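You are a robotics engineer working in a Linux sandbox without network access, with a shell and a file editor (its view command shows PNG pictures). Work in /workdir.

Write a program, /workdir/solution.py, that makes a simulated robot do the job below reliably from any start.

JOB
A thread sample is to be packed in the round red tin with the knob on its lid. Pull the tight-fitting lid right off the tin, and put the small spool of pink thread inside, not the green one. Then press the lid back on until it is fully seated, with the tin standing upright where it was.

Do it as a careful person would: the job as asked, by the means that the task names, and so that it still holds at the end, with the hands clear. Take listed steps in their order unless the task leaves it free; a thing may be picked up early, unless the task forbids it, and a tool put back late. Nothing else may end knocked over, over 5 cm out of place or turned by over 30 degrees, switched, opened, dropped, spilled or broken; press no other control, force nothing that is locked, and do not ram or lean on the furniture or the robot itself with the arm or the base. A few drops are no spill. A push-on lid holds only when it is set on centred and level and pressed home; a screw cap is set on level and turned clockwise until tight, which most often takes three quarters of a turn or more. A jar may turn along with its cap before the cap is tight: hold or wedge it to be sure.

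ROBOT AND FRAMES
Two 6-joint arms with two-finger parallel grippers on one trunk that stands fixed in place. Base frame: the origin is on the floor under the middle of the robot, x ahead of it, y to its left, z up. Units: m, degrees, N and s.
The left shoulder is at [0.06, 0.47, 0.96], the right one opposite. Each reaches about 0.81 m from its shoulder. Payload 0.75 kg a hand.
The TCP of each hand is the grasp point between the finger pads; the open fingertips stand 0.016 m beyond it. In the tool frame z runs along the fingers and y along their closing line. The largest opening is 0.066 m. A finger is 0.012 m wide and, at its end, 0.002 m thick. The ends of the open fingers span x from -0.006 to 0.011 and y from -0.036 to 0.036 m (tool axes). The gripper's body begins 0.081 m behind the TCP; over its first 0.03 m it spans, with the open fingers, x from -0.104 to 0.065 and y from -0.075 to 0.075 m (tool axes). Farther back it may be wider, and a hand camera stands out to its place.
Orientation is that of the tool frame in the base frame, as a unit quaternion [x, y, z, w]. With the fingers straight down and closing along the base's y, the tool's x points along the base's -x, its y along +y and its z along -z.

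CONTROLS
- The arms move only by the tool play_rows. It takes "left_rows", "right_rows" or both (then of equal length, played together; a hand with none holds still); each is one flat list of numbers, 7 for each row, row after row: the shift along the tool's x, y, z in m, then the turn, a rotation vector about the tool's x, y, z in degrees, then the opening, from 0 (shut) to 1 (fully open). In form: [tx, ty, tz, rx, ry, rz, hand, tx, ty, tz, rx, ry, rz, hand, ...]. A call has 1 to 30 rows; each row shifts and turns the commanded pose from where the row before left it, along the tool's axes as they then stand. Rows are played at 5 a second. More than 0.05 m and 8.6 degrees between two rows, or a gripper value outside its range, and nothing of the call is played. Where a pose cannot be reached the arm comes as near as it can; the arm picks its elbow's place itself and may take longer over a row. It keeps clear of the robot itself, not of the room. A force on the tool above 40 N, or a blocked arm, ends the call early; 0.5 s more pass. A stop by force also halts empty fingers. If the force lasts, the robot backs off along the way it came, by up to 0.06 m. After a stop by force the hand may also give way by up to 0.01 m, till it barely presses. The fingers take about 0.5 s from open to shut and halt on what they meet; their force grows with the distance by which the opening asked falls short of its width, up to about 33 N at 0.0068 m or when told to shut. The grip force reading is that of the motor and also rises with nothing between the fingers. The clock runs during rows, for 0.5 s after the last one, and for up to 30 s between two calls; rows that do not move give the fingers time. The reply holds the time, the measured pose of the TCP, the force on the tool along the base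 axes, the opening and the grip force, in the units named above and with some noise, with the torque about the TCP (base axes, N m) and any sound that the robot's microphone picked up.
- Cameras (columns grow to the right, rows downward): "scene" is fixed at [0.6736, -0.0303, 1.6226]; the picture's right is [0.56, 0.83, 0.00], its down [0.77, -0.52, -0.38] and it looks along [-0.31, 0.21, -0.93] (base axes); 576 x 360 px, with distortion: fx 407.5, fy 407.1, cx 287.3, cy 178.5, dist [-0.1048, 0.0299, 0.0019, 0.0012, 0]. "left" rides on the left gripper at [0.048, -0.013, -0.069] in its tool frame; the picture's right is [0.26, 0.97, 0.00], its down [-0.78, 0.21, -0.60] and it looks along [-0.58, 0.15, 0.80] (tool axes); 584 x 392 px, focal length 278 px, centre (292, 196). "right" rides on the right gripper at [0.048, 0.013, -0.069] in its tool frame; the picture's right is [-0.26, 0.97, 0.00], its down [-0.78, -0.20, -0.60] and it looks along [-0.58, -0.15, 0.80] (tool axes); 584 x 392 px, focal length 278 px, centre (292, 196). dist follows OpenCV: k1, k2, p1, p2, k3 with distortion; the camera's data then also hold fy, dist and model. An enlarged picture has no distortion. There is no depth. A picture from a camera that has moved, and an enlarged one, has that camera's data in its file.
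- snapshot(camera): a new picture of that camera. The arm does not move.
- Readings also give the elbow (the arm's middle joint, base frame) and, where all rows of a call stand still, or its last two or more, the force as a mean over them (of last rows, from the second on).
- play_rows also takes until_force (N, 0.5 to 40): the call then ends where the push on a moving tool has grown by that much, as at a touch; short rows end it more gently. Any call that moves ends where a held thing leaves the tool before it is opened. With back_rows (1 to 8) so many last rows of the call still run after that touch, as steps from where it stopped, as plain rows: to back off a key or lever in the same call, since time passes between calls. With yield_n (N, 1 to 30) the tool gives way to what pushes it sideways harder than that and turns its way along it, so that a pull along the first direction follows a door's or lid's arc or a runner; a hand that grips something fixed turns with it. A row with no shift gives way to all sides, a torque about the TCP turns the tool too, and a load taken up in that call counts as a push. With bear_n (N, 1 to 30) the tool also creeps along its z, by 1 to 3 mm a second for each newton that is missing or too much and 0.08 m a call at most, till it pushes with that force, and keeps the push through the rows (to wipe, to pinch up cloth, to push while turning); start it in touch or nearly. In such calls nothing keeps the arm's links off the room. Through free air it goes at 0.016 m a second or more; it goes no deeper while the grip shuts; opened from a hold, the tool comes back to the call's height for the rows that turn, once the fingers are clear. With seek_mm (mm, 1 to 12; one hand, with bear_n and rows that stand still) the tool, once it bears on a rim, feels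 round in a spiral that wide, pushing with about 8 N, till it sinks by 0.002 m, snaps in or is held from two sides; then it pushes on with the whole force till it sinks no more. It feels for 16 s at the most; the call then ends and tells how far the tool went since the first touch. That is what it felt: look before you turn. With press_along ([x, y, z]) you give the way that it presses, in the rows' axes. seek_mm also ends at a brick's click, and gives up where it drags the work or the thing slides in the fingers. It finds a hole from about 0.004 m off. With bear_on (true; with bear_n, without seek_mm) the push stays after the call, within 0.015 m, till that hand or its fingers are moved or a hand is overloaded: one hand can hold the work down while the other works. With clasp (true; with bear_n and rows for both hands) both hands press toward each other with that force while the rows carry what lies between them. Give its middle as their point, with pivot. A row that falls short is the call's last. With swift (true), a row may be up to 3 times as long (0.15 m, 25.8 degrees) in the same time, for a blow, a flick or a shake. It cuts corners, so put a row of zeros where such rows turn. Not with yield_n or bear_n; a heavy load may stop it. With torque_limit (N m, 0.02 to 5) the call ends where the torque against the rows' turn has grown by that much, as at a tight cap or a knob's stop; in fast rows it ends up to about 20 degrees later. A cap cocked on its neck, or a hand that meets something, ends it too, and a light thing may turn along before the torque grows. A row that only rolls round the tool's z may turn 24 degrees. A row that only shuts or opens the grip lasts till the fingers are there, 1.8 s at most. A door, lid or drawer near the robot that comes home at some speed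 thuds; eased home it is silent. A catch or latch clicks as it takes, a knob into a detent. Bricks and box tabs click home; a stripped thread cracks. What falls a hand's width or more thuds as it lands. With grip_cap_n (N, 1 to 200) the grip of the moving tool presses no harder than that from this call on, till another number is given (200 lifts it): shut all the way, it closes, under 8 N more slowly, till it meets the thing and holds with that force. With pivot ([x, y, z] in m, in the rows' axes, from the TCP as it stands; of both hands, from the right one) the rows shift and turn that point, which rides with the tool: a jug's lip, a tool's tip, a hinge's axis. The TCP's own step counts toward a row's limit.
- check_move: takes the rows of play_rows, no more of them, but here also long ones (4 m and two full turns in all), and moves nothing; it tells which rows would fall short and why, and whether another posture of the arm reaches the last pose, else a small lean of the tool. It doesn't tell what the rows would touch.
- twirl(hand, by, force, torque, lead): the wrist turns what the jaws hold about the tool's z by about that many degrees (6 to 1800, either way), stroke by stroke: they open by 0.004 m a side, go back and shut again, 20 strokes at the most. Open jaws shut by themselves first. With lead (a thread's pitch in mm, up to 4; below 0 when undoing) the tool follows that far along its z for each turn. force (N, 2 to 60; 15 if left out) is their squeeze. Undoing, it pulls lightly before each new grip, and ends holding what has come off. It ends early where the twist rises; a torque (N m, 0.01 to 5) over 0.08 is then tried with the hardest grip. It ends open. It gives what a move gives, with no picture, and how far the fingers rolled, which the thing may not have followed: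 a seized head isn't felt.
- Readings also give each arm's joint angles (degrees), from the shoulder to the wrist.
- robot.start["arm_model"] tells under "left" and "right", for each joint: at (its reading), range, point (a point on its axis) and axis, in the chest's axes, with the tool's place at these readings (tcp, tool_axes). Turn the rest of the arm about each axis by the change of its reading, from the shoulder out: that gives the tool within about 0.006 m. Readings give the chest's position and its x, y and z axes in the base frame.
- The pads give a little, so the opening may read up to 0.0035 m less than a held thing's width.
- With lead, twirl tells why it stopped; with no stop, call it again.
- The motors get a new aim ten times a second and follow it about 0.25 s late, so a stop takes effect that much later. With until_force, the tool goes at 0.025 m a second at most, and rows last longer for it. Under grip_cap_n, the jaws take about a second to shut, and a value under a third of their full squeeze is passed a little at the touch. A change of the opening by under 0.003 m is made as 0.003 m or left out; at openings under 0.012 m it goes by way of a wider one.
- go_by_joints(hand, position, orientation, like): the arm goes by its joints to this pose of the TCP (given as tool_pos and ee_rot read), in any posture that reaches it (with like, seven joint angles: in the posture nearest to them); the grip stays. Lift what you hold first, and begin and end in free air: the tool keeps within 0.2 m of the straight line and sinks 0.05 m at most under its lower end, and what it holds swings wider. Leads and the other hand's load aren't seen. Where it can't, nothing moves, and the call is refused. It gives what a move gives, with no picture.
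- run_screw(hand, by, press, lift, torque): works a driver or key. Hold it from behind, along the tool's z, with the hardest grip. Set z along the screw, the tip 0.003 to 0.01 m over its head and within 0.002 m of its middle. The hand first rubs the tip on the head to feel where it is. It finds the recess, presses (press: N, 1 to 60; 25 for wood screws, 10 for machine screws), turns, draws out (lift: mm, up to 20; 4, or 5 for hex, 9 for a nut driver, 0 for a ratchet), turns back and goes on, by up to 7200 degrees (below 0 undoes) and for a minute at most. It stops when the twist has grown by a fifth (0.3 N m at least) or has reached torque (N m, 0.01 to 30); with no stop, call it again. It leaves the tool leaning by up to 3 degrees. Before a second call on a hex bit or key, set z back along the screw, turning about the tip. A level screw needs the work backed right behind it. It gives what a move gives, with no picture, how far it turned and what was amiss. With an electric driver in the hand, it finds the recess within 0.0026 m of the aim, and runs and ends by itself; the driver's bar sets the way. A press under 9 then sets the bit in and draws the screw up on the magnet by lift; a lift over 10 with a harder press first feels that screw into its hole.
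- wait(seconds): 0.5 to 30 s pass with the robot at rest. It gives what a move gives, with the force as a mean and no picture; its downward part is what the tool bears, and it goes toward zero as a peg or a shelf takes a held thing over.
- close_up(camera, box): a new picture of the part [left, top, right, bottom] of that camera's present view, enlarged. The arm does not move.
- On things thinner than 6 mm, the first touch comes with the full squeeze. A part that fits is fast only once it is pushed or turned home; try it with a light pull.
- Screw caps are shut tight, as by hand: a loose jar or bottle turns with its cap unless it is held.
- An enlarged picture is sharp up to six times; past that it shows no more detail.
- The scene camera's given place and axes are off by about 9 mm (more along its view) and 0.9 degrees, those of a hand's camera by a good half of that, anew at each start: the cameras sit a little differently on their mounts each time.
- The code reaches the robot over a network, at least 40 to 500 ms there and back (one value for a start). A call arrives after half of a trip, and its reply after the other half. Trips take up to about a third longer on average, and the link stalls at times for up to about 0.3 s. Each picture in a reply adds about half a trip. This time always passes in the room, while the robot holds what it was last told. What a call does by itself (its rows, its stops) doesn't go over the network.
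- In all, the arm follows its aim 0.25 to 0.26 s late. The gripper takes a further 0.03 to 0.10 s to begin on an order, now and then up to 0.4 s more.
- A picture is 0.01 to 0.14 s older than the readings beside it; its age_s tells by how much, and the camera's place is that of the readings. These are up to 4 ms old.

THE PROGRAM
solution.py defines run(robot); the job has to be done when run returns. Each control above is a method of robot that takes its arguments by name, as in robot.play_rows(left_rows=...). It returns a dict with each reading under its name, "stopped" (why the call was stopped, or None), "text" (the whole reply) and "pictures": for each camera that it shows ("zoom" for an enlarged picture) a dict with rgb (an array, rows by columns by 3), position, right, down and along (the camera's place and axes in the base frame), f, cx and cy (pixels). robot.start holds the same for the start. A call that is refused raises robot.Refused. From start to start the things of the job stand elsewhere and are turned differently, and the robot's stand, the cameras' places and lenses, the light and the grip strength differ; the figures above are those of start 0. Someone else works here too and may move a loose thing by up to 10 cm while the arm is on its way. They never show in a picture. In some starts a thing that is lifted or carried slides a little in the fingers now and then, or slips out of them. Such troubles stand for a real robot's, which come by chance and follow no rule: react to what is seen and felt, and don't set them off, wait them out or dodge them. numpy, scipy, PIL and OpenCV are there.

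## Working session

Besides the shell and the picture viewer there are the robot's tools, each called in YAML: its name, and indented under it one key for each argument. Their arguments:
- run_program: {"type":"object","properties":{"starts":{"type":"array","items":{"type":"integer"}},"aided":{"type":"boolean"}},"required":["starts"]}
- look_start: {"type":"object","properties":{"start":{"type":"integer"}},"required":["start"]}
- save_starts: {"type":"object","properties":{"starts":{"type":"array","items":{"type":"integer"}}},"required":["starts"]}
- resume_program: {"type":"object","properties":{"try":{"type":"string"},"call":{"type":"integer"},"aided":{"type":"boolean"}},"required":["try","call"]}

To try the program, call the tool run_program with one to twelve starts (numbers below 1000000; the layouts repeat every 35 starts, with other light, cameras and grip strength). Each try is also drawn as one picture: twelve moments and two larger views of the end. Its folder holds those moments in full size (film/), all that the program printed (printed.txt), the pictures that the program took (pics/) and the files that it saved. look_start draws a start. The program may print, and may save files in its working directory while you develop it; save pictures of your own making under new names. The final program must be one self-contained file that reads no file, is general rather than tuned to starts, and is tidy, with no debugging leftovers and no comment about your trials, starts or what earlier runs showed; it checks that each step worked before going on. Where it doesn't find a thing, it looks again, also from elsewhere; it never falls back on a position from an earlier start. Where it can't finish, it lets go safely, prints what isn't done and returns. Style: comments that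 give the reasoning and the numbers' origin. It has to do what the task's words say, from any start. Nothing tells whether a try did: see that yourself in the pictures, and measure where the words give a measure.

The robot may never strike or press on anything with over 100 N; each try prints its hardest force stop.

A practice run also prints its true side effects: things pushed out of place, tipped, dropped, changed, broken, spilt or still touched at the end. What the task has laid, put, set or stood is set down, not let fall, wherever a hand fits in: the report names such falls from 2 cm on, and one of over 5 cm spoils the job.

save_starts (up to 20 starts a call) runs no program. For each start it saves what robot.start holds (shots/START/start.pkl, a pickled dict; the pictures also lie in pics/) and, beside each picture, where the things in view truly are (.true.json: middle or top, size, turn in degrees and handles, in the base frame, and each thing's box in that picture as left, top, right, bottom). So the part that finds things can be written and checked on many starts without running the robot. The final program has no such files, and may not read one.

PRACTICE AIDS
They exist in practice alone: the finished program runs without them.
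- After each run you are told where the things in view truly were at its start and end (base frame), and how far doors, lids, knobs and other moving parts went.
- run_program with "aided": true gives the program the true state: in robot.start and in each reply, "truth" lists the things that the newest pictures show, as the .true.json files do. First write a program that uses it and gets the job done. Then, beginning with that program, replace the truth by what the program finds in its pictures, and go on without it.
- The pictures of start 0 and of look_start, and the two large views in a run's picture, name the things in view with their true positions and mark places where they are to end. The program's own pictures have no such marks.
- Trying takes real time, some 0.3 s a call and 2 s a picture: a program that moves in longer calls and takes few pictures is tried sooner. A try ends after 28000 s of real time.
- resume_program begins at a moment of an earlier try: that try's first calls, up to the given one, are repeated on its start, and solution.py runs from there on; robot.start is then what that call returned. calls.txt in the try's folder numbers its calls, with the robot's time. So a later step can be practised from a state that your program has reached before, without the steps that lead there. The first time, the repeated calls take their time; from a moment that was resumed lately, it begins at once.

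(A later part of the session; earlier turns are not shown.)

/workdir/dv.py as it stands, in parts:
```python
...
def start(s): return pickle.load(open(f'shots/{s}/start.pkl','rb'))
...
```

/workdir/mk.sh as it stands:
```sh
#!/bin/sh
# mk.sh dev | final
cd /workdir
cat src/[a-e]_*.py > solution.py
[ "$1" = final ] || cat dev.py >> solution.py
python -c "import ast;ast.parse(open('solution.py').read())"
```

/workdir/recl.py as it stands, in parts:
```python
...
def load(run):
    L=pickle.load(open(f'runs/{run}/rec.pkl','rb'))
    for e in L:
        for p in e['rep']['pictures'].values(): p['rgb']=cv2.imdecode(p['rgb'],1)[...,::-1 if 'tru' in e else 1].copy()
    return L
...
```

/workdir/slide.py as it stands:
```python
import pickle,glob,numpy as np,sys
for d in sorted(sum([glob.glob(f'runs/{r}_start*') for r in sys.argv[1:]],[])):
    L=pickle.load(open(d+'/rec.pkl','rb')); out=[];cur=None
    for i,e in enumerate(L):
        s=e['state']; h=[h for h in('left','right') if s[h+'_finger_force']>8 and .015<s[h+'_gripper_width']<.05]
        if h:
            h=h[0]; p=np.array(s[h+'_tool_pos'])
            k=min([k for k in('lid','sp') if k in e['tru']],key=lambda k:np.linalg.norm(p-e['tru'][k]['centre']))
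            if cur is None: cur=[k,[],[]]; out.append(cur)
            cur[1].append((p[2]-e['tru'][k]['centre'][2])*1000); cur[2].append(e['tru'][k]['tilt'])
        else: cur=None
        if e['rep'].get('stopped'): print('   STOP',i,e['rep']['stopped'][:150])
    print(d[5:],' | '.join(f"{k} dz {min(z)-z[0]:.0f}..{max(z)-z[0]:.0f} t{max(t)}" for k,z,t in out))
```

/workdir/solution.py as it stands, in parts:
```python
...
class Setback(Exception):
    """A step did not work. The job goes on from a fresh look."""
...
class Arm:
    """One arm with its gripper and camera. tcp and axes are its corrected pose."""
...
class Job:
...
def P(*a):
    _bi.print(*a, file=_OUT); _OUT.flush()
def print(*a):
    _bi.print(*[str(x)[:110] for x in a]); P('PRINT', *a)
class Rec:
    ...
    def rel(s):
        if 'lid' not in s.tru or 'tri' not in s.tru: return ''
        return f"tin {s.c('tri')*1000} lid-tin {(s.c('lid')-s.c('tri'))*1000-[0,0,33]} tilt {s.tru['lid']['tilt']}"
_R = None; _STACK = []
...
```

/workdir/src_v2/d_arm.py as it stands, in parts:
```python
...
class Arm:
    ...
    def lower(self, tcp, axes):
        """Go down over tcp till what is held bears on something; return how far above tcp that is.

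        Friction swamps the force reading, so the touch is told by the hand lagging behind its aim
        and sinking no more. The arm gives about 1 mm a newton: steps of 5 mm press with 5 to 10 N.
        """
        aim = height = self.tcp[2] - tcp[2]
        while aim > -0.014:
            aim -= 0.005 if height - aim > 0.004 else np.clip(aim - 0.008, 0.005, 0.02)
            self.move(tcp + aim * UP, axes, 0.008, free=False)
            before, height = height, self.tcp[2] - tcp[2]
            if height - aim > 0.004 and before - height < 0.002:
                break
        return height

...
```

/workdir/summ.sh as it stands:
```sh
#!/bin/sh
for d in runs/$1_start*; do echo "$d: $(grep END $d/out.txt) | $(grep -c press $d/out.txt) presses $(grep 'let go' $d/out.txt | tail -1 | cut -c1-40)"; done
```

```bash
cd /workdir && ./summ.sh 018; python slide.py 018; for s in 15 26; do cut -c1-170 runs/018_start$s/out.txt | grep -E '==|fit|pink|plan|took|lowered|spot' | sed -n '1,55p'; done
```

```text
runs/018_start15: END t 273.4 tin [405.  67. 780.] lid-tin [ 0.  0. -0.] tilt 0 | 3 presses   let go True tin [405.  67. 780.] lid-t
runs/018_start26: END t 236.2 tin [406.   6. 780.] lid-tin [ 0.  0. -0.] tilt 0 | 3 presses   let go True tin [406.   6. 780.] lid-t
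runs/018_start27: END t 206.9 tin [508. 197. 780.] lid-tin [ 0.  0. -0.] tilt 0 | 3 presses   let go True tin [508. 197. 780.] lid-t
runs/018_start29: END t 194.2 tin [506. 149. 780.] lid-tin [ 0.  0. -0.] tilt 0 | 3 presses   let go True tin [506. 149. 780.] lid-t
runs/018_start30: END t 184.3 tin [506. 245. 780.] lid-tin [ 0.  0. -0.] tilt 0 | 3 presses   let go True tin [506. 245. 780.] lid-t
runs/018_start31: END t 190.4 tin [459. 240. 780.] lid-tin [ 0.  0. -0.] tilt 0 | 3 presses   let go True tin [459. 240. 780.] lid-t
018_start15 lid dz -1..0 t1 | sp dz -17..0 t5 | lid dz -0..1 t7
018_start26 lid dz -0..1 t1 | sp dz -4..0 t3 | lid dz -2..0 t7
018_start27 lid dz -2..0 t1 | sp dz -1..0 t0 | lid dz -0..2 t7
018_start29 lid dz -0..1 t2 | sp dz 0..2 t1 | lid dz -0..1 t7
018_start30 lid dz -1..0 t1 | sp dz 0..0 t0 | sp dz -1..0 t0 | lid dz -0..2 t7
018_start31 lid dz 0..2 t2 | sp dz 0..2 t2 | lid dz -1..1 t7
== lay_lid_aside t=0.0 call=1
== find_lid t=0.0 call=1
  [5] fit lid [407.5  84.9 810.1] n [ 2.3 -3.8] sup 0.97 vs true [ 2.5 15.9 -0.9]
== align t=11.3 call=6
  [10] fit lid [415.5  54.6 802.6] n [-1.1  6.4] sup 0.97 vs true [ 10.5 -14.4  -8.4]
== find_spool t=25.7 call=11
  [12] pink [ 353.7 -154.7  770.7] U 0.82 vs [12.7  8.3 -0.3];
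  [14] pink [ 348.4 -154.3  770.9] U 0.87 vs [ 7.4  8.7 -0.1];
  spot rel [-20.  213.1 -60. ] tilt 0
== take_lid t=35.7 call=15
  [18] fit lid [411.7  76.3 811.1] n [-0.1 -0.2] sup 0.97 vs true [6.7 7.3 0.1]
  [20] fit lid [410.7  76.1 811.5] n [-0.2  0. ] sup 0.97 vs true [5.7 7.1 0.5]
  [22] fit lid [410.1  75.9 811. ] n [-0.1 -0. ] sup 0.96 vs true [ 5.1  6.9 -0. ]
  took w 0.0188 [410.9  71.7 830.9]
== carry_lid t=66.5 call=28
  [29] fit lid [393.5 290.2 874.1] n [0.  0.3] sup 0.85 vs true [ 3.5  6.2 -0.9]
  lowered -1.0
== lay_lid_aside t=98.0 call=42
== find_lid t=98.0 call=42
  [43] fit lid [394.6 290.  763.9] n [0.6 0.4] sup 0.97 vs true [ 4.6  5.  -1.1]
== pack_spool t=100.5 call=44
== find_spool t=100.5 call=44
  [47] pink [ 348.  -154.1  770.9] U 0.88 vs [ 7.   8.9 -0.1];
  plan right tilt 30 swing -75 place [416.5  86.  786.5] rel [  6.5  10.1 -23.5]
== find_rim t=111.4 call=48
  [49] fit rim [410.9  77.  810.8] n [-0.4 -0.2] sup 0.87 vs true [6.9 8.  0.8]
  [51] pink [ 348.1 -153.8  770.8] U 0.88 vs [ 7.1  9.2 -0.2];
  plan right tilt 30 swing -75 place [417.4  87.1 786.5] rel [  6.5  10.1 -24.3]
== take_spool t=122.1 call=52
  [54] pink [ 368.2 -152.2  777.2] U 0.89 vs [27.2 10.8  6.2];
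  [56] pink [ 359.5 -154.3  779.8] U 0.88 vs [18.5  8.7  8.8];
  [58] pink [ 355.7 -154.4  783.7] U 0.91 vs [14.7  8.6 12.7];
  [60] pink [ 353.5 -154.9  784.8] U 0.93 vs [12.5  8.1 13.8];
  took w 0.0218 [ 358.5 -157.7  796.3]
  lowered -15.3
== pack_spool t=179.0 call=77
== find_spool t=179.0 call=77
  [81] pink [420.4  86.4 769.4] U 0.87 vs [ 9.4  4.4 -5.6];
== close_tin t=193.2 call=82
== find_rim t=193.2 call=82
  [83] fit rim [411.   76.3 809.3] n [-0.1 -0.1] sup 0.95 vs true [ 7.   7.3 -0.7]
  [85] fit rim [409.   75.9 809.7] n [-0.1 -0. ] sup 0.96 vs true [ 5.   6.9 -0.3]
== find_lid t=200.8 call=86
  [87] fit lid [394.7 290.  763.8] n [0.6 0.3] sup 0.97 vs true [ 4.7  5.  -1.2]
== take_lid t=205.8 call=88
  [90] fit lid [393.7 289.1 763.6] n [0.4 0.2] sup 0.97 vs true [ 3.7  4.1 -1.4]
  [92] fit lid [393.3 288.9 764.1] n [0.4 0.2] sup 0.97 vs true [ 3.3  3.9 -0.9]
  [94] fit lid [393.1 289.  764.2] n [0.2 0.3] sup 0.94 vs true [ 3.1  4.  -0.8]
  took w 0.0188 [396.4 286.9 783.9]
== carry_lid t=228.2 call=99
  [100] fit lid [410.2  77.4 867.6] n [-0.1 -0.4] sup 0.94 vs true [5.2 7.4 0.6]
== press_home t=247.6 call=107
  [116] fit lid [410.9  73.9 811.1] n [0.2 0.1] sup 0.97 vs true [5.9 6.9 0.1]
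PRINT Done: the pink spool is in the closed tin.
== lay_lid_aside t=0.0 call=1
== find_lid t=0.0 call=1
  [5] fit lid [403.9  18.5 806.5] n [ 3.2 -2.9] sup 0.97 vs true [-1.1 11.5 -4.5]
== align t=11.1 call=6
  [9] fit lid [410.3   3.7 805.8] n [0.2 3.5] sup 0.97 vs true [ 5.3 -3.3 -5.2]
== find_spool t=23.3 call=10
  [11] pink [ 379.1 -279.4  770. ] U 0.75 vs [14.1  4.6 -1. ];
  [13] pink [ 373.2 -278.9  769.9] U 0.84 vs [ 8.2  5.1 -1.1];
  spot rel [-20.  222.6 -60. ] tilt 5
== take_lid t=31.9 call=14
  [17] fit lid [410.2  13.  811.2] n [0.  0.2] sup 0.97 vs true [5.2 6.  0.2]
  [19] fit lid [409.4  14.3 811.5] n [-0.1  0.1] sup 0.96 vs true [4.4 7.3 0.5]
  [21] fit lid [409.1  14.6 811.4] n [-0.2  0. ] sup 0.95 vs true [4.1 7.6 0.4]
  took w 0.0191 [411.7  11.9 831.5]
== carry_lid t=56.9 call=26
  [27] fit lid [391.2 235.5 870.2] n [-0.1  0.5] sup 0.90 vs true [3.2 5.5 0.2]
  lowered 0.4
== lay_lid_aside t=85.9 call=40
== find_lid t=85.9 call=40
  [41] fit lid [390.7 232.1 765.6] n [0.4 0.2] sup 0.97 vs true [2.7 4.1 0.6]
== pack_spool t=88.2 call=42
== find_spool t=88.2 call=42
  [45] pink [ 373.6 -278.7  769.6] U 0.85 vs [ 8.6  5.3 -1.4];
  plan right tilt 15 swing -45 place [416.1  24.3 786.5] rel [  7.    9.7 -23.5]
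== find_rim t=97.2 call=46
  [47] fit rim [410.9  12.9 809.3] n [-1.   0.2] sup 0.90 vs true [ 5.9  5.9 -0.7]
  [49] pink [ 373.5 -278.5  769.5] U 0.84 vs [ 8.5  5.5 -1.5];
  plan right tilt 15 swing -45 place [418.   22.6 786.5] rel [  7.1   9.7 -22.8]
== take_spool t=107.6 call=50
  [52] pink [ 377.1 -278.3  770.4] U 0.86 vs [12.1  5.7 -0.6];
  [54] pink [ 372.8 -279.5  770.2] U 0.86 vs [ 7.8  4.5 -0.8];
  [56] pink [ 369.7 -279.8  772.7] U 0.89 vs [4.7 4.2 1.7];
  [58] pink [ 368.1 -280.3  773.9] U 0.90 vs [3.1 3.7 2.9];
  took w 0.0216 [ 374.4 -280.5  785.4]
  lowered -2.3
== pack_spool t=154.9 call=74
== find_spool t=154.9 call=74
  [77] pink [422.8  24.3 768.8] U 0.83 vs [ 6.8  2.3 -6.2];
== close_tin t=166.6 call=78
== find_rim t=166.6 call=78
  [79] fit rim [410.3  13.5 809.3] n [-0.1 -0.1] sup 0.97 vs true [ 5.3  6.5 -0.7]
  [81] fit rim [409.7  14.8 809. ] n [-0.1 -0. ] sup 0.96 vs true [ 4.7  7.8 -1. ]
== find_lid t=172.6 call=82
  [83] fit lid [390.6 232.3 765.7] n [0.3 0.3] sup 0.97 vs true [2.6 4.3 0.7]
== take_lid t=177.1 call=84
  [86] fit lid [391.2 233.  764.9] n [0.2 0.1] sup 0.97 vs true [ 3.2  5.  -0.1]
  [88] fit lid [390.8 233.6 765.4] n [0. 0.] sup 0.97 vs true [2.8 5.6 0.4]
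  [90] fit lid [390.7 233.9 765.5] n [-0.1 -0. ] sup 0.96 vs true [2.7 5.9 0.5]
  took w 0.0191 [394.  231.9 786.1]
== carry_lid t=195.8 call=95
  [96] fit lid [409.7  17.  865.6] n [0.1 0.6] sup 0.94 vs true [ 4.7  7.  -0.4]
== press_home t=212.9 call=103
  [112] fit lid [410.7  13.1 810.4] n [0.2 0. ] sup 0.96 vs true [ 4.7  7.1 -0.6]
PRINT Done: the pink spool is in the closed tin.
```

```bash
cd /workdir && sed -i 's/while aim > -0.014:/while aim > -0.03:/' src/d_arm.py && ./mk.sh
```

```text
(no output)
```

run_program:
  starts: [32,33,34,35,44,53,56,52]
  aided: true

```text
start 32: the program ran to its end; ended at 212 s after 111 calls; force stops 0; side effects: none; picture: runs/019_start32/film.png
truly, at the start (base frame, m): trimmings tin middle [0.455, 0.208, 0.78], turned -90.0 degrees; thread spool middle [0.38, -0.023, 0.771], turned 136.0 degrees; thread spool middle [0.455, -0.142, 0.771], turned -90.0 degrees; lid middle [0.455, 0.208, 0.813], turned -90.0 degrees; frosted pine cone middle [0.687, 0.407, 0.765], turned -90.0 degrees; birch stick middle [0.676, 0.332, 0.757], turned -152.0 degrees; frosted cone pick middle [0.695, 0.362, 0.773], turned -90.0 degrees
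truly, at the end (base frame, m): trimmings tin middle [0.457, 0.205, 0.78], turned -90.0 degrees; mug middle [0.415, -0.7, 0.797], turned -110.0 degrees; lid middle [0.457, 0.205, 0.813], turned -89.0 degrees; teaspoon middle [0.5, -0.765, 0.757], turned -2.0 degrees
truly, parts that move: planner front cover turns from -2 (shut) to 190 (open) degrees: 184.8 at the start, 184.8 to 184.8 on the way, 184.8 at the end; planner back cover turns from 0 (shut) to 190 (open) degrees: 184.8 at the start, 184.8 to 184.8 on the way, 184.8 at the end
Done: the pink spool is in the closed tin.

start 33: the program ran to its end; ended at 316 s after 142 calls; force stops 0; side effects: none; picture: runs/019_start33/film.png
truly, at the start (base frame, m): trimmings tin middle [0.505, 0.188, 0.78], turned -90.0 degrees; thread spool middle [0.608, -0.066, 0.771], turned -76.0 degrees; lid middle [0.505, 0.188, 0.813], turned -90.0 degrees; thread spool middle [0.505, -0.162, 0.771], turned -90.0 degrees
truly, at the end (base frame, m): trimmings tin middle [0.509, 0.189, 0.78], turned -92.0 degrees; mug middle [0.465, -0.65, 0.797], turned -110.0 degrees
truly, parts that move: planner front cover turns from -2 (shut) to 190 (open) degrees: 184.8 at the start, 184.8 to 184.8 on the way, 184.8 at the end; planner back cover turns from 0 (shut) to 190 (open) degrees: 184.8 at the start, 184.8 to 184.8 on the way, 184.8 at the end
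Done: the pink spool is in the closed tin.

start 34: the program ran to its end; ended at 202 s after 107 calls; force stops 0; side effects: none; picture: runs/019_start34/film.png
truly, at the start (base frame, m): trimmings tin middle [0.455, 0.238, 0.78], turned -90.0 degrees; thread spool middle [0.347, 0.104, 0.771], turned -3.0 degrees; thread spool middle [0.455, -0.112, 0.771], turned -90.0 degrees; lid middle [0.455, 0.238, 0.813], turned -90.0 degrees
truly, at the end (base frame, m): trimmings tin middle [0.458, 0.234, 0.78], turned -91.0 degrees; mug middle [0.415, -0.7, 0.797], turned -110.0 degrees; lid middle [0.458, 0.234, 0.813], turned -91.0 degrees; teaspoon middle [0.5, -0.765, 0.757], turned -2.0 degrees
truly, parts that move: planner front cover turns from -2 (shut) to 190 (open) degrees: 184.8 at the start, 184.8 to 184.8 on the way, 184.8 at the end
Done: the pink spool is in the closed tin.

start 35: the program ran to its end; ended at 273 s after 139 calls; force stops 0; side effects: none; picture: runs/019_start35/film.png
truly, at the start (base frame, m): trimmings tin middle [0.505, 0.211, 0.78], turned -90.0 degrees; thread spool middle [0.538, -0.076, 0.771], turned 6.0 degrees; thread spool middle [0.505, -0.139, 0.771], turned -90.0 degrees; lid middle [0.505, 0.211, 0.813], turned -90.0 degrees
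truly, at the end (base frame, m): trimmings tin middle [0.507, 0.212, 0.78], turned -90.0 degrees; mug middle [0.465, -0.7, 0.797], turned -110.0 degrees; lid middle [0.507, 0.212, 0.813], turned -91.0 degrees
truly, parts that move: planner front cover turns from -2 (shut) to 190 (open) degrees: 184.8 at the start, 184.8 to 184.8 on the way, 184.8 at the end; planner back cover turns from 0 (shut) to 190 (open) degrees: 184.8 at the start, 184.8 to 184.8 on the way, 184.8 at the end
Done: the pink spool is in the closed tin.

start 44: the program ran to its end; ended at 231 s after 116 calls; force stops 0; side effects: none; picture: runs/019_start44/film.png
truly, at the start (base frame, m): trimmings tin middle [0.405, -0.1, 0.78], turned -90.0 degrees; thread spool middle [0.429, -0.285, 0.771], turned -134.0 degrees; lid middle [0.405, -0.1, 0.813], turned -90.0 degrees; thread spool middle [0.405, -0.45, 0.771], turned -90.0 degrees; mug middle [0.365, -0.7, 0.797], turned -110.0 degrees
truly, at the end (base frame, m): trimmings tin middle [0.403, -0.101, 0.78], turned -91.0 degrees; thread spool middle [0.405, -0.45, 0.771], turned -90.0 degrees; mug middle [0.365, -0.7, 0.797], turned -110.0 degrees; plywood plaque middle [0.53, 0.71, 0.752], turned -87.0 degrees
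truly, parts that move: planner back cover turns from 0 (shut) to 190 (open) degrees: 184.8 at the start, 184.8 to 184.8 on the way, 184.8 at the end; planner front cover turns from -2 (shut) to 190 (open) degrees: 184.8 at the start, 184.8 to 184.8 on the way, 184.8 at the end; punch lever turns from 0 (shut) to 24 (open) degrees: -0 at the start, -0 to -0 on the way, -0 at the end; punch dies slides from 0 (shut) to 7 (open) mm: -0 at the start, -0 to -0 on the way, -0 at the end; second right pedestal drawer slides from 0 (shut) to 393 (open) mm: 0 at the start, 0 to 0 on the way, 0 at the end
Done: the pink spool is in the closed tin.

start 53: the program ran to its end; ended at 208 s after 105 calls; force stops 0; side effects: none; picture: runs/019_start53/film.png
truly, at the start (base frame, m): trimmings tin middle [0.505, -0.112, 0.78], turned -90.0 degrees; thread spool middle [0.473, -0.237, 0.771], turned -156.0 degrees; lid middle [0.505, -0.112, 0.813], turned -90.0 degrees; thread spool middle [0.505, -0.462, 0.771], turned -90.0 degrees
truly, at the end (base frame, m): trimmings tin middle [0.506, -0.113, 0.78], turned -90.0 degrees; thread spool middle [0.523, -0.1, 0.775], turned -177.0 degrees; thread spool middle [0.505, -0.462, 0.771], turned -90.0 degrees; mug middle [0.465, -0.75, 0.797], turned -110.0 degrees
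truly, parts that move: planner back cover turns from 0 (shut) to 190 (open) degrees: 184.8 at the start, 184.8 to 184.8 on the way, 184.8 at the end; planner front cover turns from -2 (shut) to 190 (open) degrees: 184.8 at the start, 184.8 to 184.8 on the way, 184.8 at the end; top right pedestal drawer slides from 0 (shut) to 393 (open) mm: 0 at the start, 0 to 0 on the way, 0 at the end; second right pedestal drawer slides from 0 (shut) to 393 (open) mm: 0 at the start, 0 to 0 on the way, 0 at the end; punch lever turns from 0 (shut) to 24 (open) degrees: -0 at the start, -0 to -0 on the way, -0 at the end; punch dies slides from 0 (shut) to 7 (open) mm: -0 at the start, -0 to -0 on the way, -0 at the end
Done: the pink spool is in the closed tin.

start 56: the program ran to its end; ended at 243 s after 116 calls; force stops 0; side effects: none; picture: runs/019_start56/film.png
truly, at the start (base frame, m): trimmings tin middle [0.455, -0.076, 0.78], turned -90.0 degrees; thread spool middle [0.439, -0.289, 0.771], turned 165.0 degrees; lid middle [0.455, -0.076, 0.813], turned -90.0 degrees; thread spool middle [0.455, -0.426, 0.771], turned -90.0 degrees
truly, at the end (base frame, m): trimmings tin middle [0.457, -0.076, 0.78], turned -90.0 degrees; thread spool middle [0.455, -0.426, 0.771], turned -90.0 degrees; mug middle [0.415, -0.75, 0.797], turned -110.0 degrees
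truly, parts that move: planner back cover turns from 0 (shut) to 190 (open) degrees: 184.8 at the start, 184.8 to 184.8 on the way, 184.8 at the end; planner front cover turns from -2 (shut) to 190 (open) degrees: 184.8 at the start, 184.8 to 184.8 on the way, 184.8 at the end; punch lever turns from 0 (shut) to 24 (open) degrees: -0 at the start, -0 to -0 on the way, -0 at the end; punch dies slides from 0 (shut) to 7 (open) mm: -0 at the start, -0 to -0 on the way, -0 at the end
Done: the pink spool is in the closed tin.

start 52: the program ran to its end; ended at 302 s after 139 calls; force stops 0; side effects: none; picture: runs/019_start52/film.png
truly, at the start (base frame, m): trimmings tin middle [0.455, 0.159, 0.78], turned -90.0 degrees; thread spool middle [0.552, -0.145, 0.771], turned -136.0 degrees; thread spool middle [0.455, -0.191, 0.771], turned -90.0 degrees; lid middle [0.455, 0.159, 0.813], turned -90.0 degrees
truly, at the end (base frame, m): trimmings tin middle [0.458, 0.16, 0.78], turned -90.0 degrees; mug middle [0.415, -0.75, 0.797], turned -110.0 degrees; plywood plaque middle [0.58, 0.66, 0.752], turned -87.0 degrees; thread spool middle [0.455, -0.191, 0.771], turned -90.0 degrees
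truly, parts that move: planner front cover turns from -2 (shut) to 190 (open) degrees: 184.8 at the start, 184.8 to 184.8 on the way, 184.8 at the end; planner back cover turns from 0 (shut) to 190 (open) degrees: 184.8 at the start, 184.8 to 184.8 on the way, 184.8 at the end
Done: the pink spool is in the closed tin.
```

```bash
cd /workdir && ./summ.sh 019; python slide.py 019; cat > moved.py <<'E'
import pickle,glob,numpy as np,sys
for d in sorted(sum([glob.glob(f'runs/{r}_start*') for r in sys.argv[1:]],[])):
    L=pickle.load(open(d+'/rec.pkl','rb')); last=None
    for i,e in enumerate(L):
        if e['tag']=='take_spool' and min(e['state'][h+'_gripper_width'] for h in('left','right'))<.04: break
        if 'sp' in e['tru']:
            c=np.array(e['tru']['sp']['centre'])
            if last is not None and np.linalg.norm(c-last)>.003: print(d,i,e['tag'],e['call'],(c-last).round(3))
            last=c
E
python moved.py 017 018 019
cat > exp2.py <<'E'

# ---- injected slips (development only) ----
MODES = INJECT
_inj = dict(done=0)
_play = Arm.play
def _mode():
    k = [round(float(x), 3) for x in _R.start['left_tool_pos']]
    return MODES[int(abs(k[0]*1000 + k[1]*7000)) % len(MODES)]
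def play(self, commands, **o):
    what, nth, share = _mode()
    holding = self.opening == 0 and self.taken_from is not None and len(commands) > 4
    if holding and not _inj['done']:
        job = _JOB[0]
        kind = 'sp' if job.lid_aside else ('back' if job.packed else 'lid')
        _inj[kind] = _inj.get(kind, 0) + 1
        if kind == what and _inj[kind] == nth:
            _inj['done'] = 1
            _play(self, commands[:max(1, int(len(commands) * share))])
            self.opening = 0.7; _play(self, [self.command] * 3)
            self.opening = 0.0; _play(self, [self.command] * 3)
            self.command, self.adrift = self.joints, True
            P('INJECT', what, nth, share, _R.rel(), _R.tru.get('sp')); _bi.print('INJECT', what, nth, share)
            raise Setback('injected slip')
    return _play(self, commands, **o)
Arm.play = play
_JOB = []
_init = Job.__init__
def init(self, r): _JOB.append(self); _init(self, r)
Job.__init__ = init
E
cat > inj.sh <<'E'
#!/bin/sh
cd /workdir; ./mk.sh; sed "s/= INJECT/= $1/" exp2.py >> solution.py
E
chmod +x inj.sh; ./inj.sh "[('sp',1,.9),('sp',2,.35),('sp',1,.6)]"
```

```text
runs/019_start32: END t 212.4 tin [457. 205. 780.] lid-tin [ 0.  0. -0.] tilt 0 | 3 presses   let go True tin [457. 205. 780.] lid-t
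runs/019_start33: END t 316.3 tin [509. 189. 780.] lid-tin [ 0.  0. -0.] tilt 0 | 3 presses   let go True tin [509. 189. 780.] lid-t
runs/019_start34: END t 202.2 tin [458. 234. 780.] lid-tin [ 0.  0. -0.] tilt 0 | 3 presses   let go True tin [458. 234. 780.] lid-t
runs/019_start35: END t 272.9 tin [507. 212. 780.] lid-tin [ 0.  0. -0.] tilt 0 | 3 presses   let go True tin [507. 212. 780.] lid-t
runs/019_start44: END t 230.4 tin [ 403. -101.  780.] lid-tin [ 0.  0. -0.] tilt 0 | 3 presses   let go True tin [ 403. -101.  780.] li
runs/019_start52: END t 301.7 tin [458. 160. 780.] lid-tin [ 0.  0. -0.] tilt 0 | 3 presses   let go True tin [458. 160. 780.] lid-t
runs/019_start53: END t 208.3 tin [ 506. -113.  780.] lid-tin [ 0.  0. -0.] tilt 0 | 3 presses   let go True tin [ 506. -113.  780.] li
runs/019_start56: END t 242.7 tin [457. -76. 780.] lid-tin [ 0.  0. -0.] tilt 0 | 3 presses   let go True tin [457. -76. 780.] lid-t
019_start32 lid dz -2..0 t1 | sp dz -3..1 t0 | lid dz -0..3 t7
019_start33 lid dz -1..1 t1 | sp dz 0..1 t1 | sp dz -1..1 t1 | lid dz -0..1 t7
019_start34 lid dz -1..0 t0 | sp dz -1..0 t1 | lid dz 0..2 t7
019_start35 lid dz -1..0 t1 | sp dz -0..2 t2 | sp dz -1..0 t1 | lid dz -0..1 t7
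019_start44 lid dz -1..2 t3 | sp dz -1..0 t1 | lid dz -2..0 t7
019_start52 lid dz -1..0 t1 | sp dz 0..1 t1 | sp dz -0..1 t2 | lid dz 0..2 t7
019_start53 lid dz -1..1 t2 | sp dz -1..0 t1 | lid dz -1..0 t7
019_start56 lid dz 0..2 t2 | sp dz -2..0 t4 | lid dz -1..0 t7
```

run_program:
  starts: [24,27,32,26]
  aided: true

```text
start 24: the program ran to its end; ended at 294 s after 154 calls; force stops 0; side effects: none; picture: runs/020_start24/film.png
truly, at the start (base frame, m): trimmings tin middle [0.455, 0.259, 0.78], turned -90.0 degrees; thread spool middle [0.491, 0.057, 0.771], turned -60.0 degrees; thread spool middle [0.455, -0.091, 0.771], turned -90.0 degrees; lid middle [0.455, 0.259, 0.813], turned -90.0 degrees
truly, at the end (base frame, m): mug middle [0.415, -0.7, 0.797], turned -110.0 degrees; lid middle [0.462, 0.282, 0.813], turned -88.0 degrees
truly, parts that move: planner front cover turns from -2 (shut) to 190 (open) degrees: 184.8 at the start, 184.8 to 184.8 on the way, 184.8 at the end; planner back cover turns from 0 (shut) to 190 (open) degrees: 184.8 at the start, 184.8 to 184.8 on the way, 184.8 at the end
INJECT sp 2 0.35
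Setback: injected slip
Setback: the fingers shut to 0.0139 m, so the grip missed
Done: the pink spool is in the closed tin.

start 27: the program ran to its end; ended at 327 s after 187 calls; force stops 1, the hardest at 40 N; side effects: trim tin was pushed out of place; picture: runs/020_start27/film.png
truly, at the start (base frame, m): trimmings tin middle [0.505, 0.197, 0.78], turned -90.0 degrees; thread spool middle [0.442, 0.047, 0.771], turned -168.0 degrees; lid middle [0.505, 0.197, 0.813], turned -90.0 degrees; thread spool middle [0.505, -0.153, 0.771], turned -90.0 degrees
truly, at the end (base frame, m): 
truly, parts that move: planner front cover turns from -2 (shut) to 190 (open) degrees: 184.8 at the start, 184.8 to 184.8 on the way, 184.8 at the end; planner back cover turns from 0 (shut) to 190 (open) degrees: 184.8 at the start, 184.8 to 184.8 on the way, 184.8 at the end
Setback: stopped in row 1 (left hand): the force on the tool passed its limit at 40 N (the readings are from a
INJECT sp 1 0.6
Setback: injected slip
Setback: the tin is not where the spool was left
Setback: the open tin is not to be seen
Setback: the open tin is not to be seen
Setback: the open tin is not to be seen
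Setback: the open tin is not to be seen
Setback: the open tin is not to be seen
Not done: the lid is not pressed back on.

start 32: the program ran to its end; ended at 340 s after 183 calls; force stops 0; side effects: none; picture: runs/020_start32/film.png
truly, at the start (base frame, m): trimmings tin middle [0.455, 0.208, 0.78], turned -90.0 degrees; thread spool middle [0.38, -0.023, 0.771], turned 136.0 degrees; thread spool middle [0.455, -0.142, 0.771], turned -90.0 degrees; lid middle [0.455, 0.208, 0.813], turned -90.0 degrees; frosted pine cone middle [0.687, 0.407, 0.765], turned -90.0 degrees; birch stick middle [0.676, 0.332, 0.757], turned -152.0 degrees; frosted cone pick middle [0.695, 0.362, 0.773], turned -90.0 degrees
truly, at the end (base frame, m): trimmings tin middle [0.456, 0.204, 0.78], turned -91.0 degrees; mug middle [0.415, -0.7, 0.797], turned -110.0 degrees; lid middle [0.456, 0.204, 0.813], turned -88.0 degrees; teaspoon middle [0.5, -0.765, 0.757], turned -2.0 degrees
truly, parts that move: planner front cover turns from -2 (shut) to 190 (open) degrees: 184.8 at the start, 184.8 to 184.8 on the way, 184.8 at the end; planner back cover turns from 0 (shut) to 190 (open) degrees: 184.8 at the start, 184.8 to 184.8 on the way, 184.8 at the end
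INJECT sp 1 0.9
Setback: injected slip
Setback: the fingers shut to 0.0153 m, so the grip missed
Setback: the fingers shut to 0.0150 m, so the grip missed
Done: the pink spool is in the closed tin.

start 26: the program ran to its end; ended at 354 s after 193 calls; force stops 0; side effects: trim tin was pushed out of place; picture: runs/020_start26/film.png
truly, at the start (base frame, m): trimmings tin middle [0.405, 0.007, 0.78], turned -90.0 degrees; thread spool middle [0.365, -0.284, 0.771], turned -15.0 degrees; lid middle [0.405, 0.007, 0.813], turned -90.0 degrees; thread spool middle [0.405, -0.343, 0.771], turned -90.0 degrees; card list page middle [0.698, 0.086, 0.758], its own corners [[0.576, 0.176, 0.754], [0.584, -0.004, 0.762], [0.819, 0.007, 0.763], [0.811, 0.187, 0.754]], 100% lying open; cards divider middle [0.699, 0.087, 0.757], its own corners [[0.577, 0.174, 0.753], [0.587, -0.006, 0.762], [0.821, 0.007, 0.762], [0.811, 0.187, 0.753]], 100% lying open; card list page middle [0.7, 0.085, 0.758], its own corners [[0.577, 0.173, 0.753], [0.588, -0.006, 0.762], [0.823, 0.009, 0.762], [0.811, 0.188, 0.753]], 100% lying open; birch stick middle [0.626, 0.282, 0.757], turned -152.0 degrees; floral sheet middle [0.698, -0.266, 0.751], its own corners [[0.554, -0.258, 0.75], [0.651, -0.41, 0.75], [0.849, -0.283, 0.75], [0.752, -0.131, 0.755]], 100% lying open
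truly, at the end (base frame, m): trimmings tin middle [0.552, 0.115, 0.784], turned -67.0 degrees; thread spool middle [0.488, 0.042, 0.771], turned 26.0 degrees; thread spool middle [0.405, -0.343, 0.771], turned -90.0 degrees; mug middle [0.365, -0.75, 0.797], turned -110.0 degrees; plywood plaque middle [0.53, 0.66, 0.752], turned -87.0 degrees; lid middle [0.387, 0.23, 0.767], turned -74.0 degrees; plywood gift tag middle [0.526, 0.765, 0.752], turned -109.0 degrees
truly, parts that move: planner front cover turns from -2 (shut) to 190 (open) degrees: 184.8 at the start, 184.8 to 184.9 on the way, 184.9 at the end; planner back cover turns from 0 (shut) to 190 (open) degrees: 184.8 at the start, 184.8 to 185 on the way, 185 at the end; top right pedestal drawer slides from 0 (shut) to 393 (open) mm: 0 at the start, 0 to 0 on the way, 0 at the end
INJECT sp 2 0.35
Setback: injected slip
Setback: the tin is not where the spool was left
Setback: the open tin is not to be seen
Setback: the open tin is not to be seen
Setback: the open tin is not to be seen
Setback: the open tin is not to be seen
Setback: the open tin is not to be seen
Setback: the open tin is not to be seen
Not done: the lid is not pressed back on.
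```

```bash
cd /workdir && cut -c1-190 runs/020_start26/out.txt | awk '/INJECT/{f=1} f' | grep -v green | head -75
```

```text
INJECT sp 2 0.35 tin [405.   7. 780.] lid-tin [-18. 223. -46.] tilt 0 {'name': 'thread spool', 'centre': [0.319, -0.037, 0.771], 'size': [0.028, 0.028, 0.043], 'yaw': 8.0, 'tilt': 180, 'foot
PRINT Setback: injected slip
== empty_hands t=131.7 call=64
  anchor r [ 387.3 -178.4  862.4]
  let go False tin [405.   7. 780.] lid-tin [-18. 223. -46.] tilt 0 180
== pack_spool t=138.7 call=69
== find_spool t=138.7 call=69
  mv r [ 338.1 -222.4  920.3] e [ 0.1 -0.4  1. ] r 0.4 F [10.5, 9.9, -3.9] w 0.066 
  [70] pink [322.3 -25.9 771.7] U 0.90 vs [ 3.3 11.1  0.7];
  mv r [ 279.3 -288.8 1028.6] e [-0.9 -2.4  1.2] r 0.2 F [2.0, 0.9, -8.8] w 0.066 
  [72] pink [333.8 -24.9 771.6] U 0.92 vs [14.8 12.1  0.6];
  mv r [298.6 -81.8 918.2] e [-0.3 -0.1 -1.2] r 0.1 F [-7.7, -14.3, -3.0] w 0.066 
  [74] pink [324.5 -30.2 769.9] U 0.83 vs [ 5.5  6.8 -1.1];
  plan left tilt 15 swing -15 place [418.    3.  786.5] rel [  7.3  -9.5 -23. ]
== find_rim t=150.1 call=75
  mv r [ 290.1 -210.4  959.7] e [ 0.1  2.  -0.3] r 0.3 F [9.4, 11.2, -1.3] w 0.066 
  anchor r [ 273.2 -515.  1029.6]
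  mv l [402.1  24.7 928.6] e [0.7 0.1 0. ] r 0.5 F [-19.2, 25.7, -5.7] w 0.066 
  [78] search [412.7  14.5 810. ] t 0 score 0.74
  [78] fit rim [410.3  13.5 809.4] n [-0.1 -0.1] sup 0.94 vs true [ 5.3  6.5 -0.6]
  mv l [292.2  29.1 913.5] e [-1.2  0.5 -4.3] r 0.9 F [10.2, -18.3, 0.0] w 0.066 
  [80] pink [324.2 -31.3 769.6] U 0.87 vs [ 5.2  5.7 -1.4];
  plan left tilt 10 swing 0 place [410.3  13.5 786.5] rel [  0.    0.  -22.9]
== take_spool t=165.5 call=81
  mv l [306.8  -0.5 899. ] e [-1.7  1.   1.4] r 0.5 F [-10.7, 20.3, -3.4] w 0.066 
  [83] pink [324.3 -30.3 768.8] U 0.83 vs [ 5.3  6.7 -2.2];
  mv l [320.  -24.6 851.1] e [-0.1 -2.2  0.8] r 0.1 F [-10.4, 18.9, 0.6] w 0.0529 
  [85] pink [324.5 -28.8 769.1] U 0.88 vs [ 5.5  8.2 -1.9];
  mv l [322.  -26.  807.7] e [-1.9  1.7 -3.6] r 0.4 F [-2.5, 4.9, 4.3] w 0.0529 
  [87] pink [324.6 -29.5 766.5] U 0.89 vs [ 5.6  7.5 -4.5]; [457.7  15.9 762.6] L 0.74 vs [138.7  52.9  -8.4];
  mv l [327.6 -33.7 780.2] e [ 1.2 -0.7  1. ] r 0.6 F [-6.2, 12.4, 4.5] w 0.0529 
  [89] pink [323.7 -27.9 768.9] U 0.92 vs [ 4.7  9.1 -2.1];
  took w 0.0276 [329.4 -34.  780.2]
  mv l [327.5 -31.3 851. ] e [ -1.9   2.7 -14. ] r 2.2 F [-2.7, 5.1, -12.7] w 0.026 
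  mv l [329.  -33.5 858.7] e [-0.4  0.5 -6.3] r 0.6 F [13.1, -24.1, -6.4] w 0.026 
  mv l [410.8   9.5 857.2] e [-3.2  0.9 -7.8] r 1.0 F [-11.4, 15.4, -4.0] w 0.026 
  mv l [413.7  10.5 834. ] e [-0.3  1.9 -3.2] r 0.5 F [4.6, -6.4, 2.5] w 0.026 
  mv l [413.8  10.2 813.8] e [-0.2  1.6 -3.4] r 0.6 F [1.7, -1.0, 2.0] w 0.026 
  mv l [415.1   8.5 797.7] e [ 1.1 -0.1  0.5] r 0.2 F [-1.0, -0.3, 3.7] w 0.026 
  mv l [414.5   7.2 793.1] e [ 0.5 -1.4  1.9] r 0.6 F [-4.6, 5.7, 4.4] w 0.0262 
  mv l [413.8   6.5 788.9] e [-0.2 -2.1  2.7] r 0.6 F [-0.8, -0.7, 5.4] w 0.0267 
  mv l [413.9   6.2 785.5] e [-0.1 -2.4  4.3] r 1.0 F [3.6, -7.8, 5.6] w 0.0271 
  mv l [413.5   5.5 781.1] e [-0.5 -3.1  4.9] r 0.6 F [-9.2, 8.8, 6.1] w 0.0276 
  mv l [415.3   3.3 781.1] e [ 1.3 -5.3  9.9] r 1.4 F [-2.0, -1.2, 7.4] w 0.0278 
  lowered -2.1
  mv l [417.1   3.1 869.6] e [2.1 0.1 4.6] r 0.7 F [-1.3, 0.6, -8.0] w 0.0527 
  let go False tin [479.  58. 780.] lid-tin [-92. 172. -46.] tilt 0 180
== pack_spool t=217.4 call=106
== find_spool t=217.4 call=106
  mv l [372.   66.4 928.7] e [2.2 0.1 9.4] r 0.8 F [13.0, -17.4, 1.2] w 0.0655 
  [107] pink [407.    3.  769.2] U 0.86 vs [ 5.   5.  -1.8];
== close_tin t=220.3 call=108
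== find_rim t=220.3 call=108
  mv l [402.2  27.4 929. ] e [1.2 1.9 0.6] r 0.5 F [-18.9, 24.7, -6.4] w 0.0655 
  [109] search [484.3  59.5 810. ] t 0 score 0.80
  [109] fit rim [485.4  62.  809.6] n [-0.1  0. ] sup 0.89 vs true [ 6.4  4.  -0.4]
  mv l [486.2  62.2 871.9] e [ 3.  -1.9  2.2] r 0.6 F [-13.9, 12.5, 1.3] w 0.0655 
  [111] search [485.4  66.  810. ] t 0 score 0.76
  [111] fit rim [483.1  64.5 808.5] n [-0.1 -0. ] sup 0.92 vs true [ 4.1  6.5 -1.5]
PRINT Setback: the tin is not where the spool was left
== empty_hands t=226.6 call=112
  anchor l [487.3  61.6 871.4]
  let go False tin [479.  58. 780.] lid-tin [-92. 172. -46.] tilt 0 180
== pack_spool t=233.5 call=117
== find_spool t=233.5 call=117
  mv l [368.5  55.3 920.6] e [ 1.2 -1.2  3.5] r 0.7 F [11.1, -13.3, -2.2] w 0.0655 
  [118] pink [407.3   2.9 769.3] U 0.85 vs [ 5.3  4.9 -1.7];
  plan left tilt 15 swing 0 place [491.8  56.2 786.5] rel [  8.7  -8.3 -22. ]
== find_rim t=236.8 call=119
  mv l [471.2  76.5 927.7] e [-1.   1.5  0.1] r 0.5 F [-25.5, 22.9, -7.1] w 0.0655 
  [120] search [487.1  62.5 810. ] t 0 score 0.71
  [120] fit rim [483.2  62.9 809.5] n [-0. -0.] sup 0.81 vs true [ 4.2  4.9 -0.5]
  mv l [367.1  56.6 918.6] e [-0.5  0.3  1.5] r 0.3 F [14.3, -17.5, 0.7] w 0.0655 
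  [122] pink [407.    3.3 769.3] U 0.84 vs [ 5.   5.3 -1.7];
  plan left tilt 15 swing 0 place [491.8  54.5 786.5] rel [  8.6  -8.3 -23. ]
```

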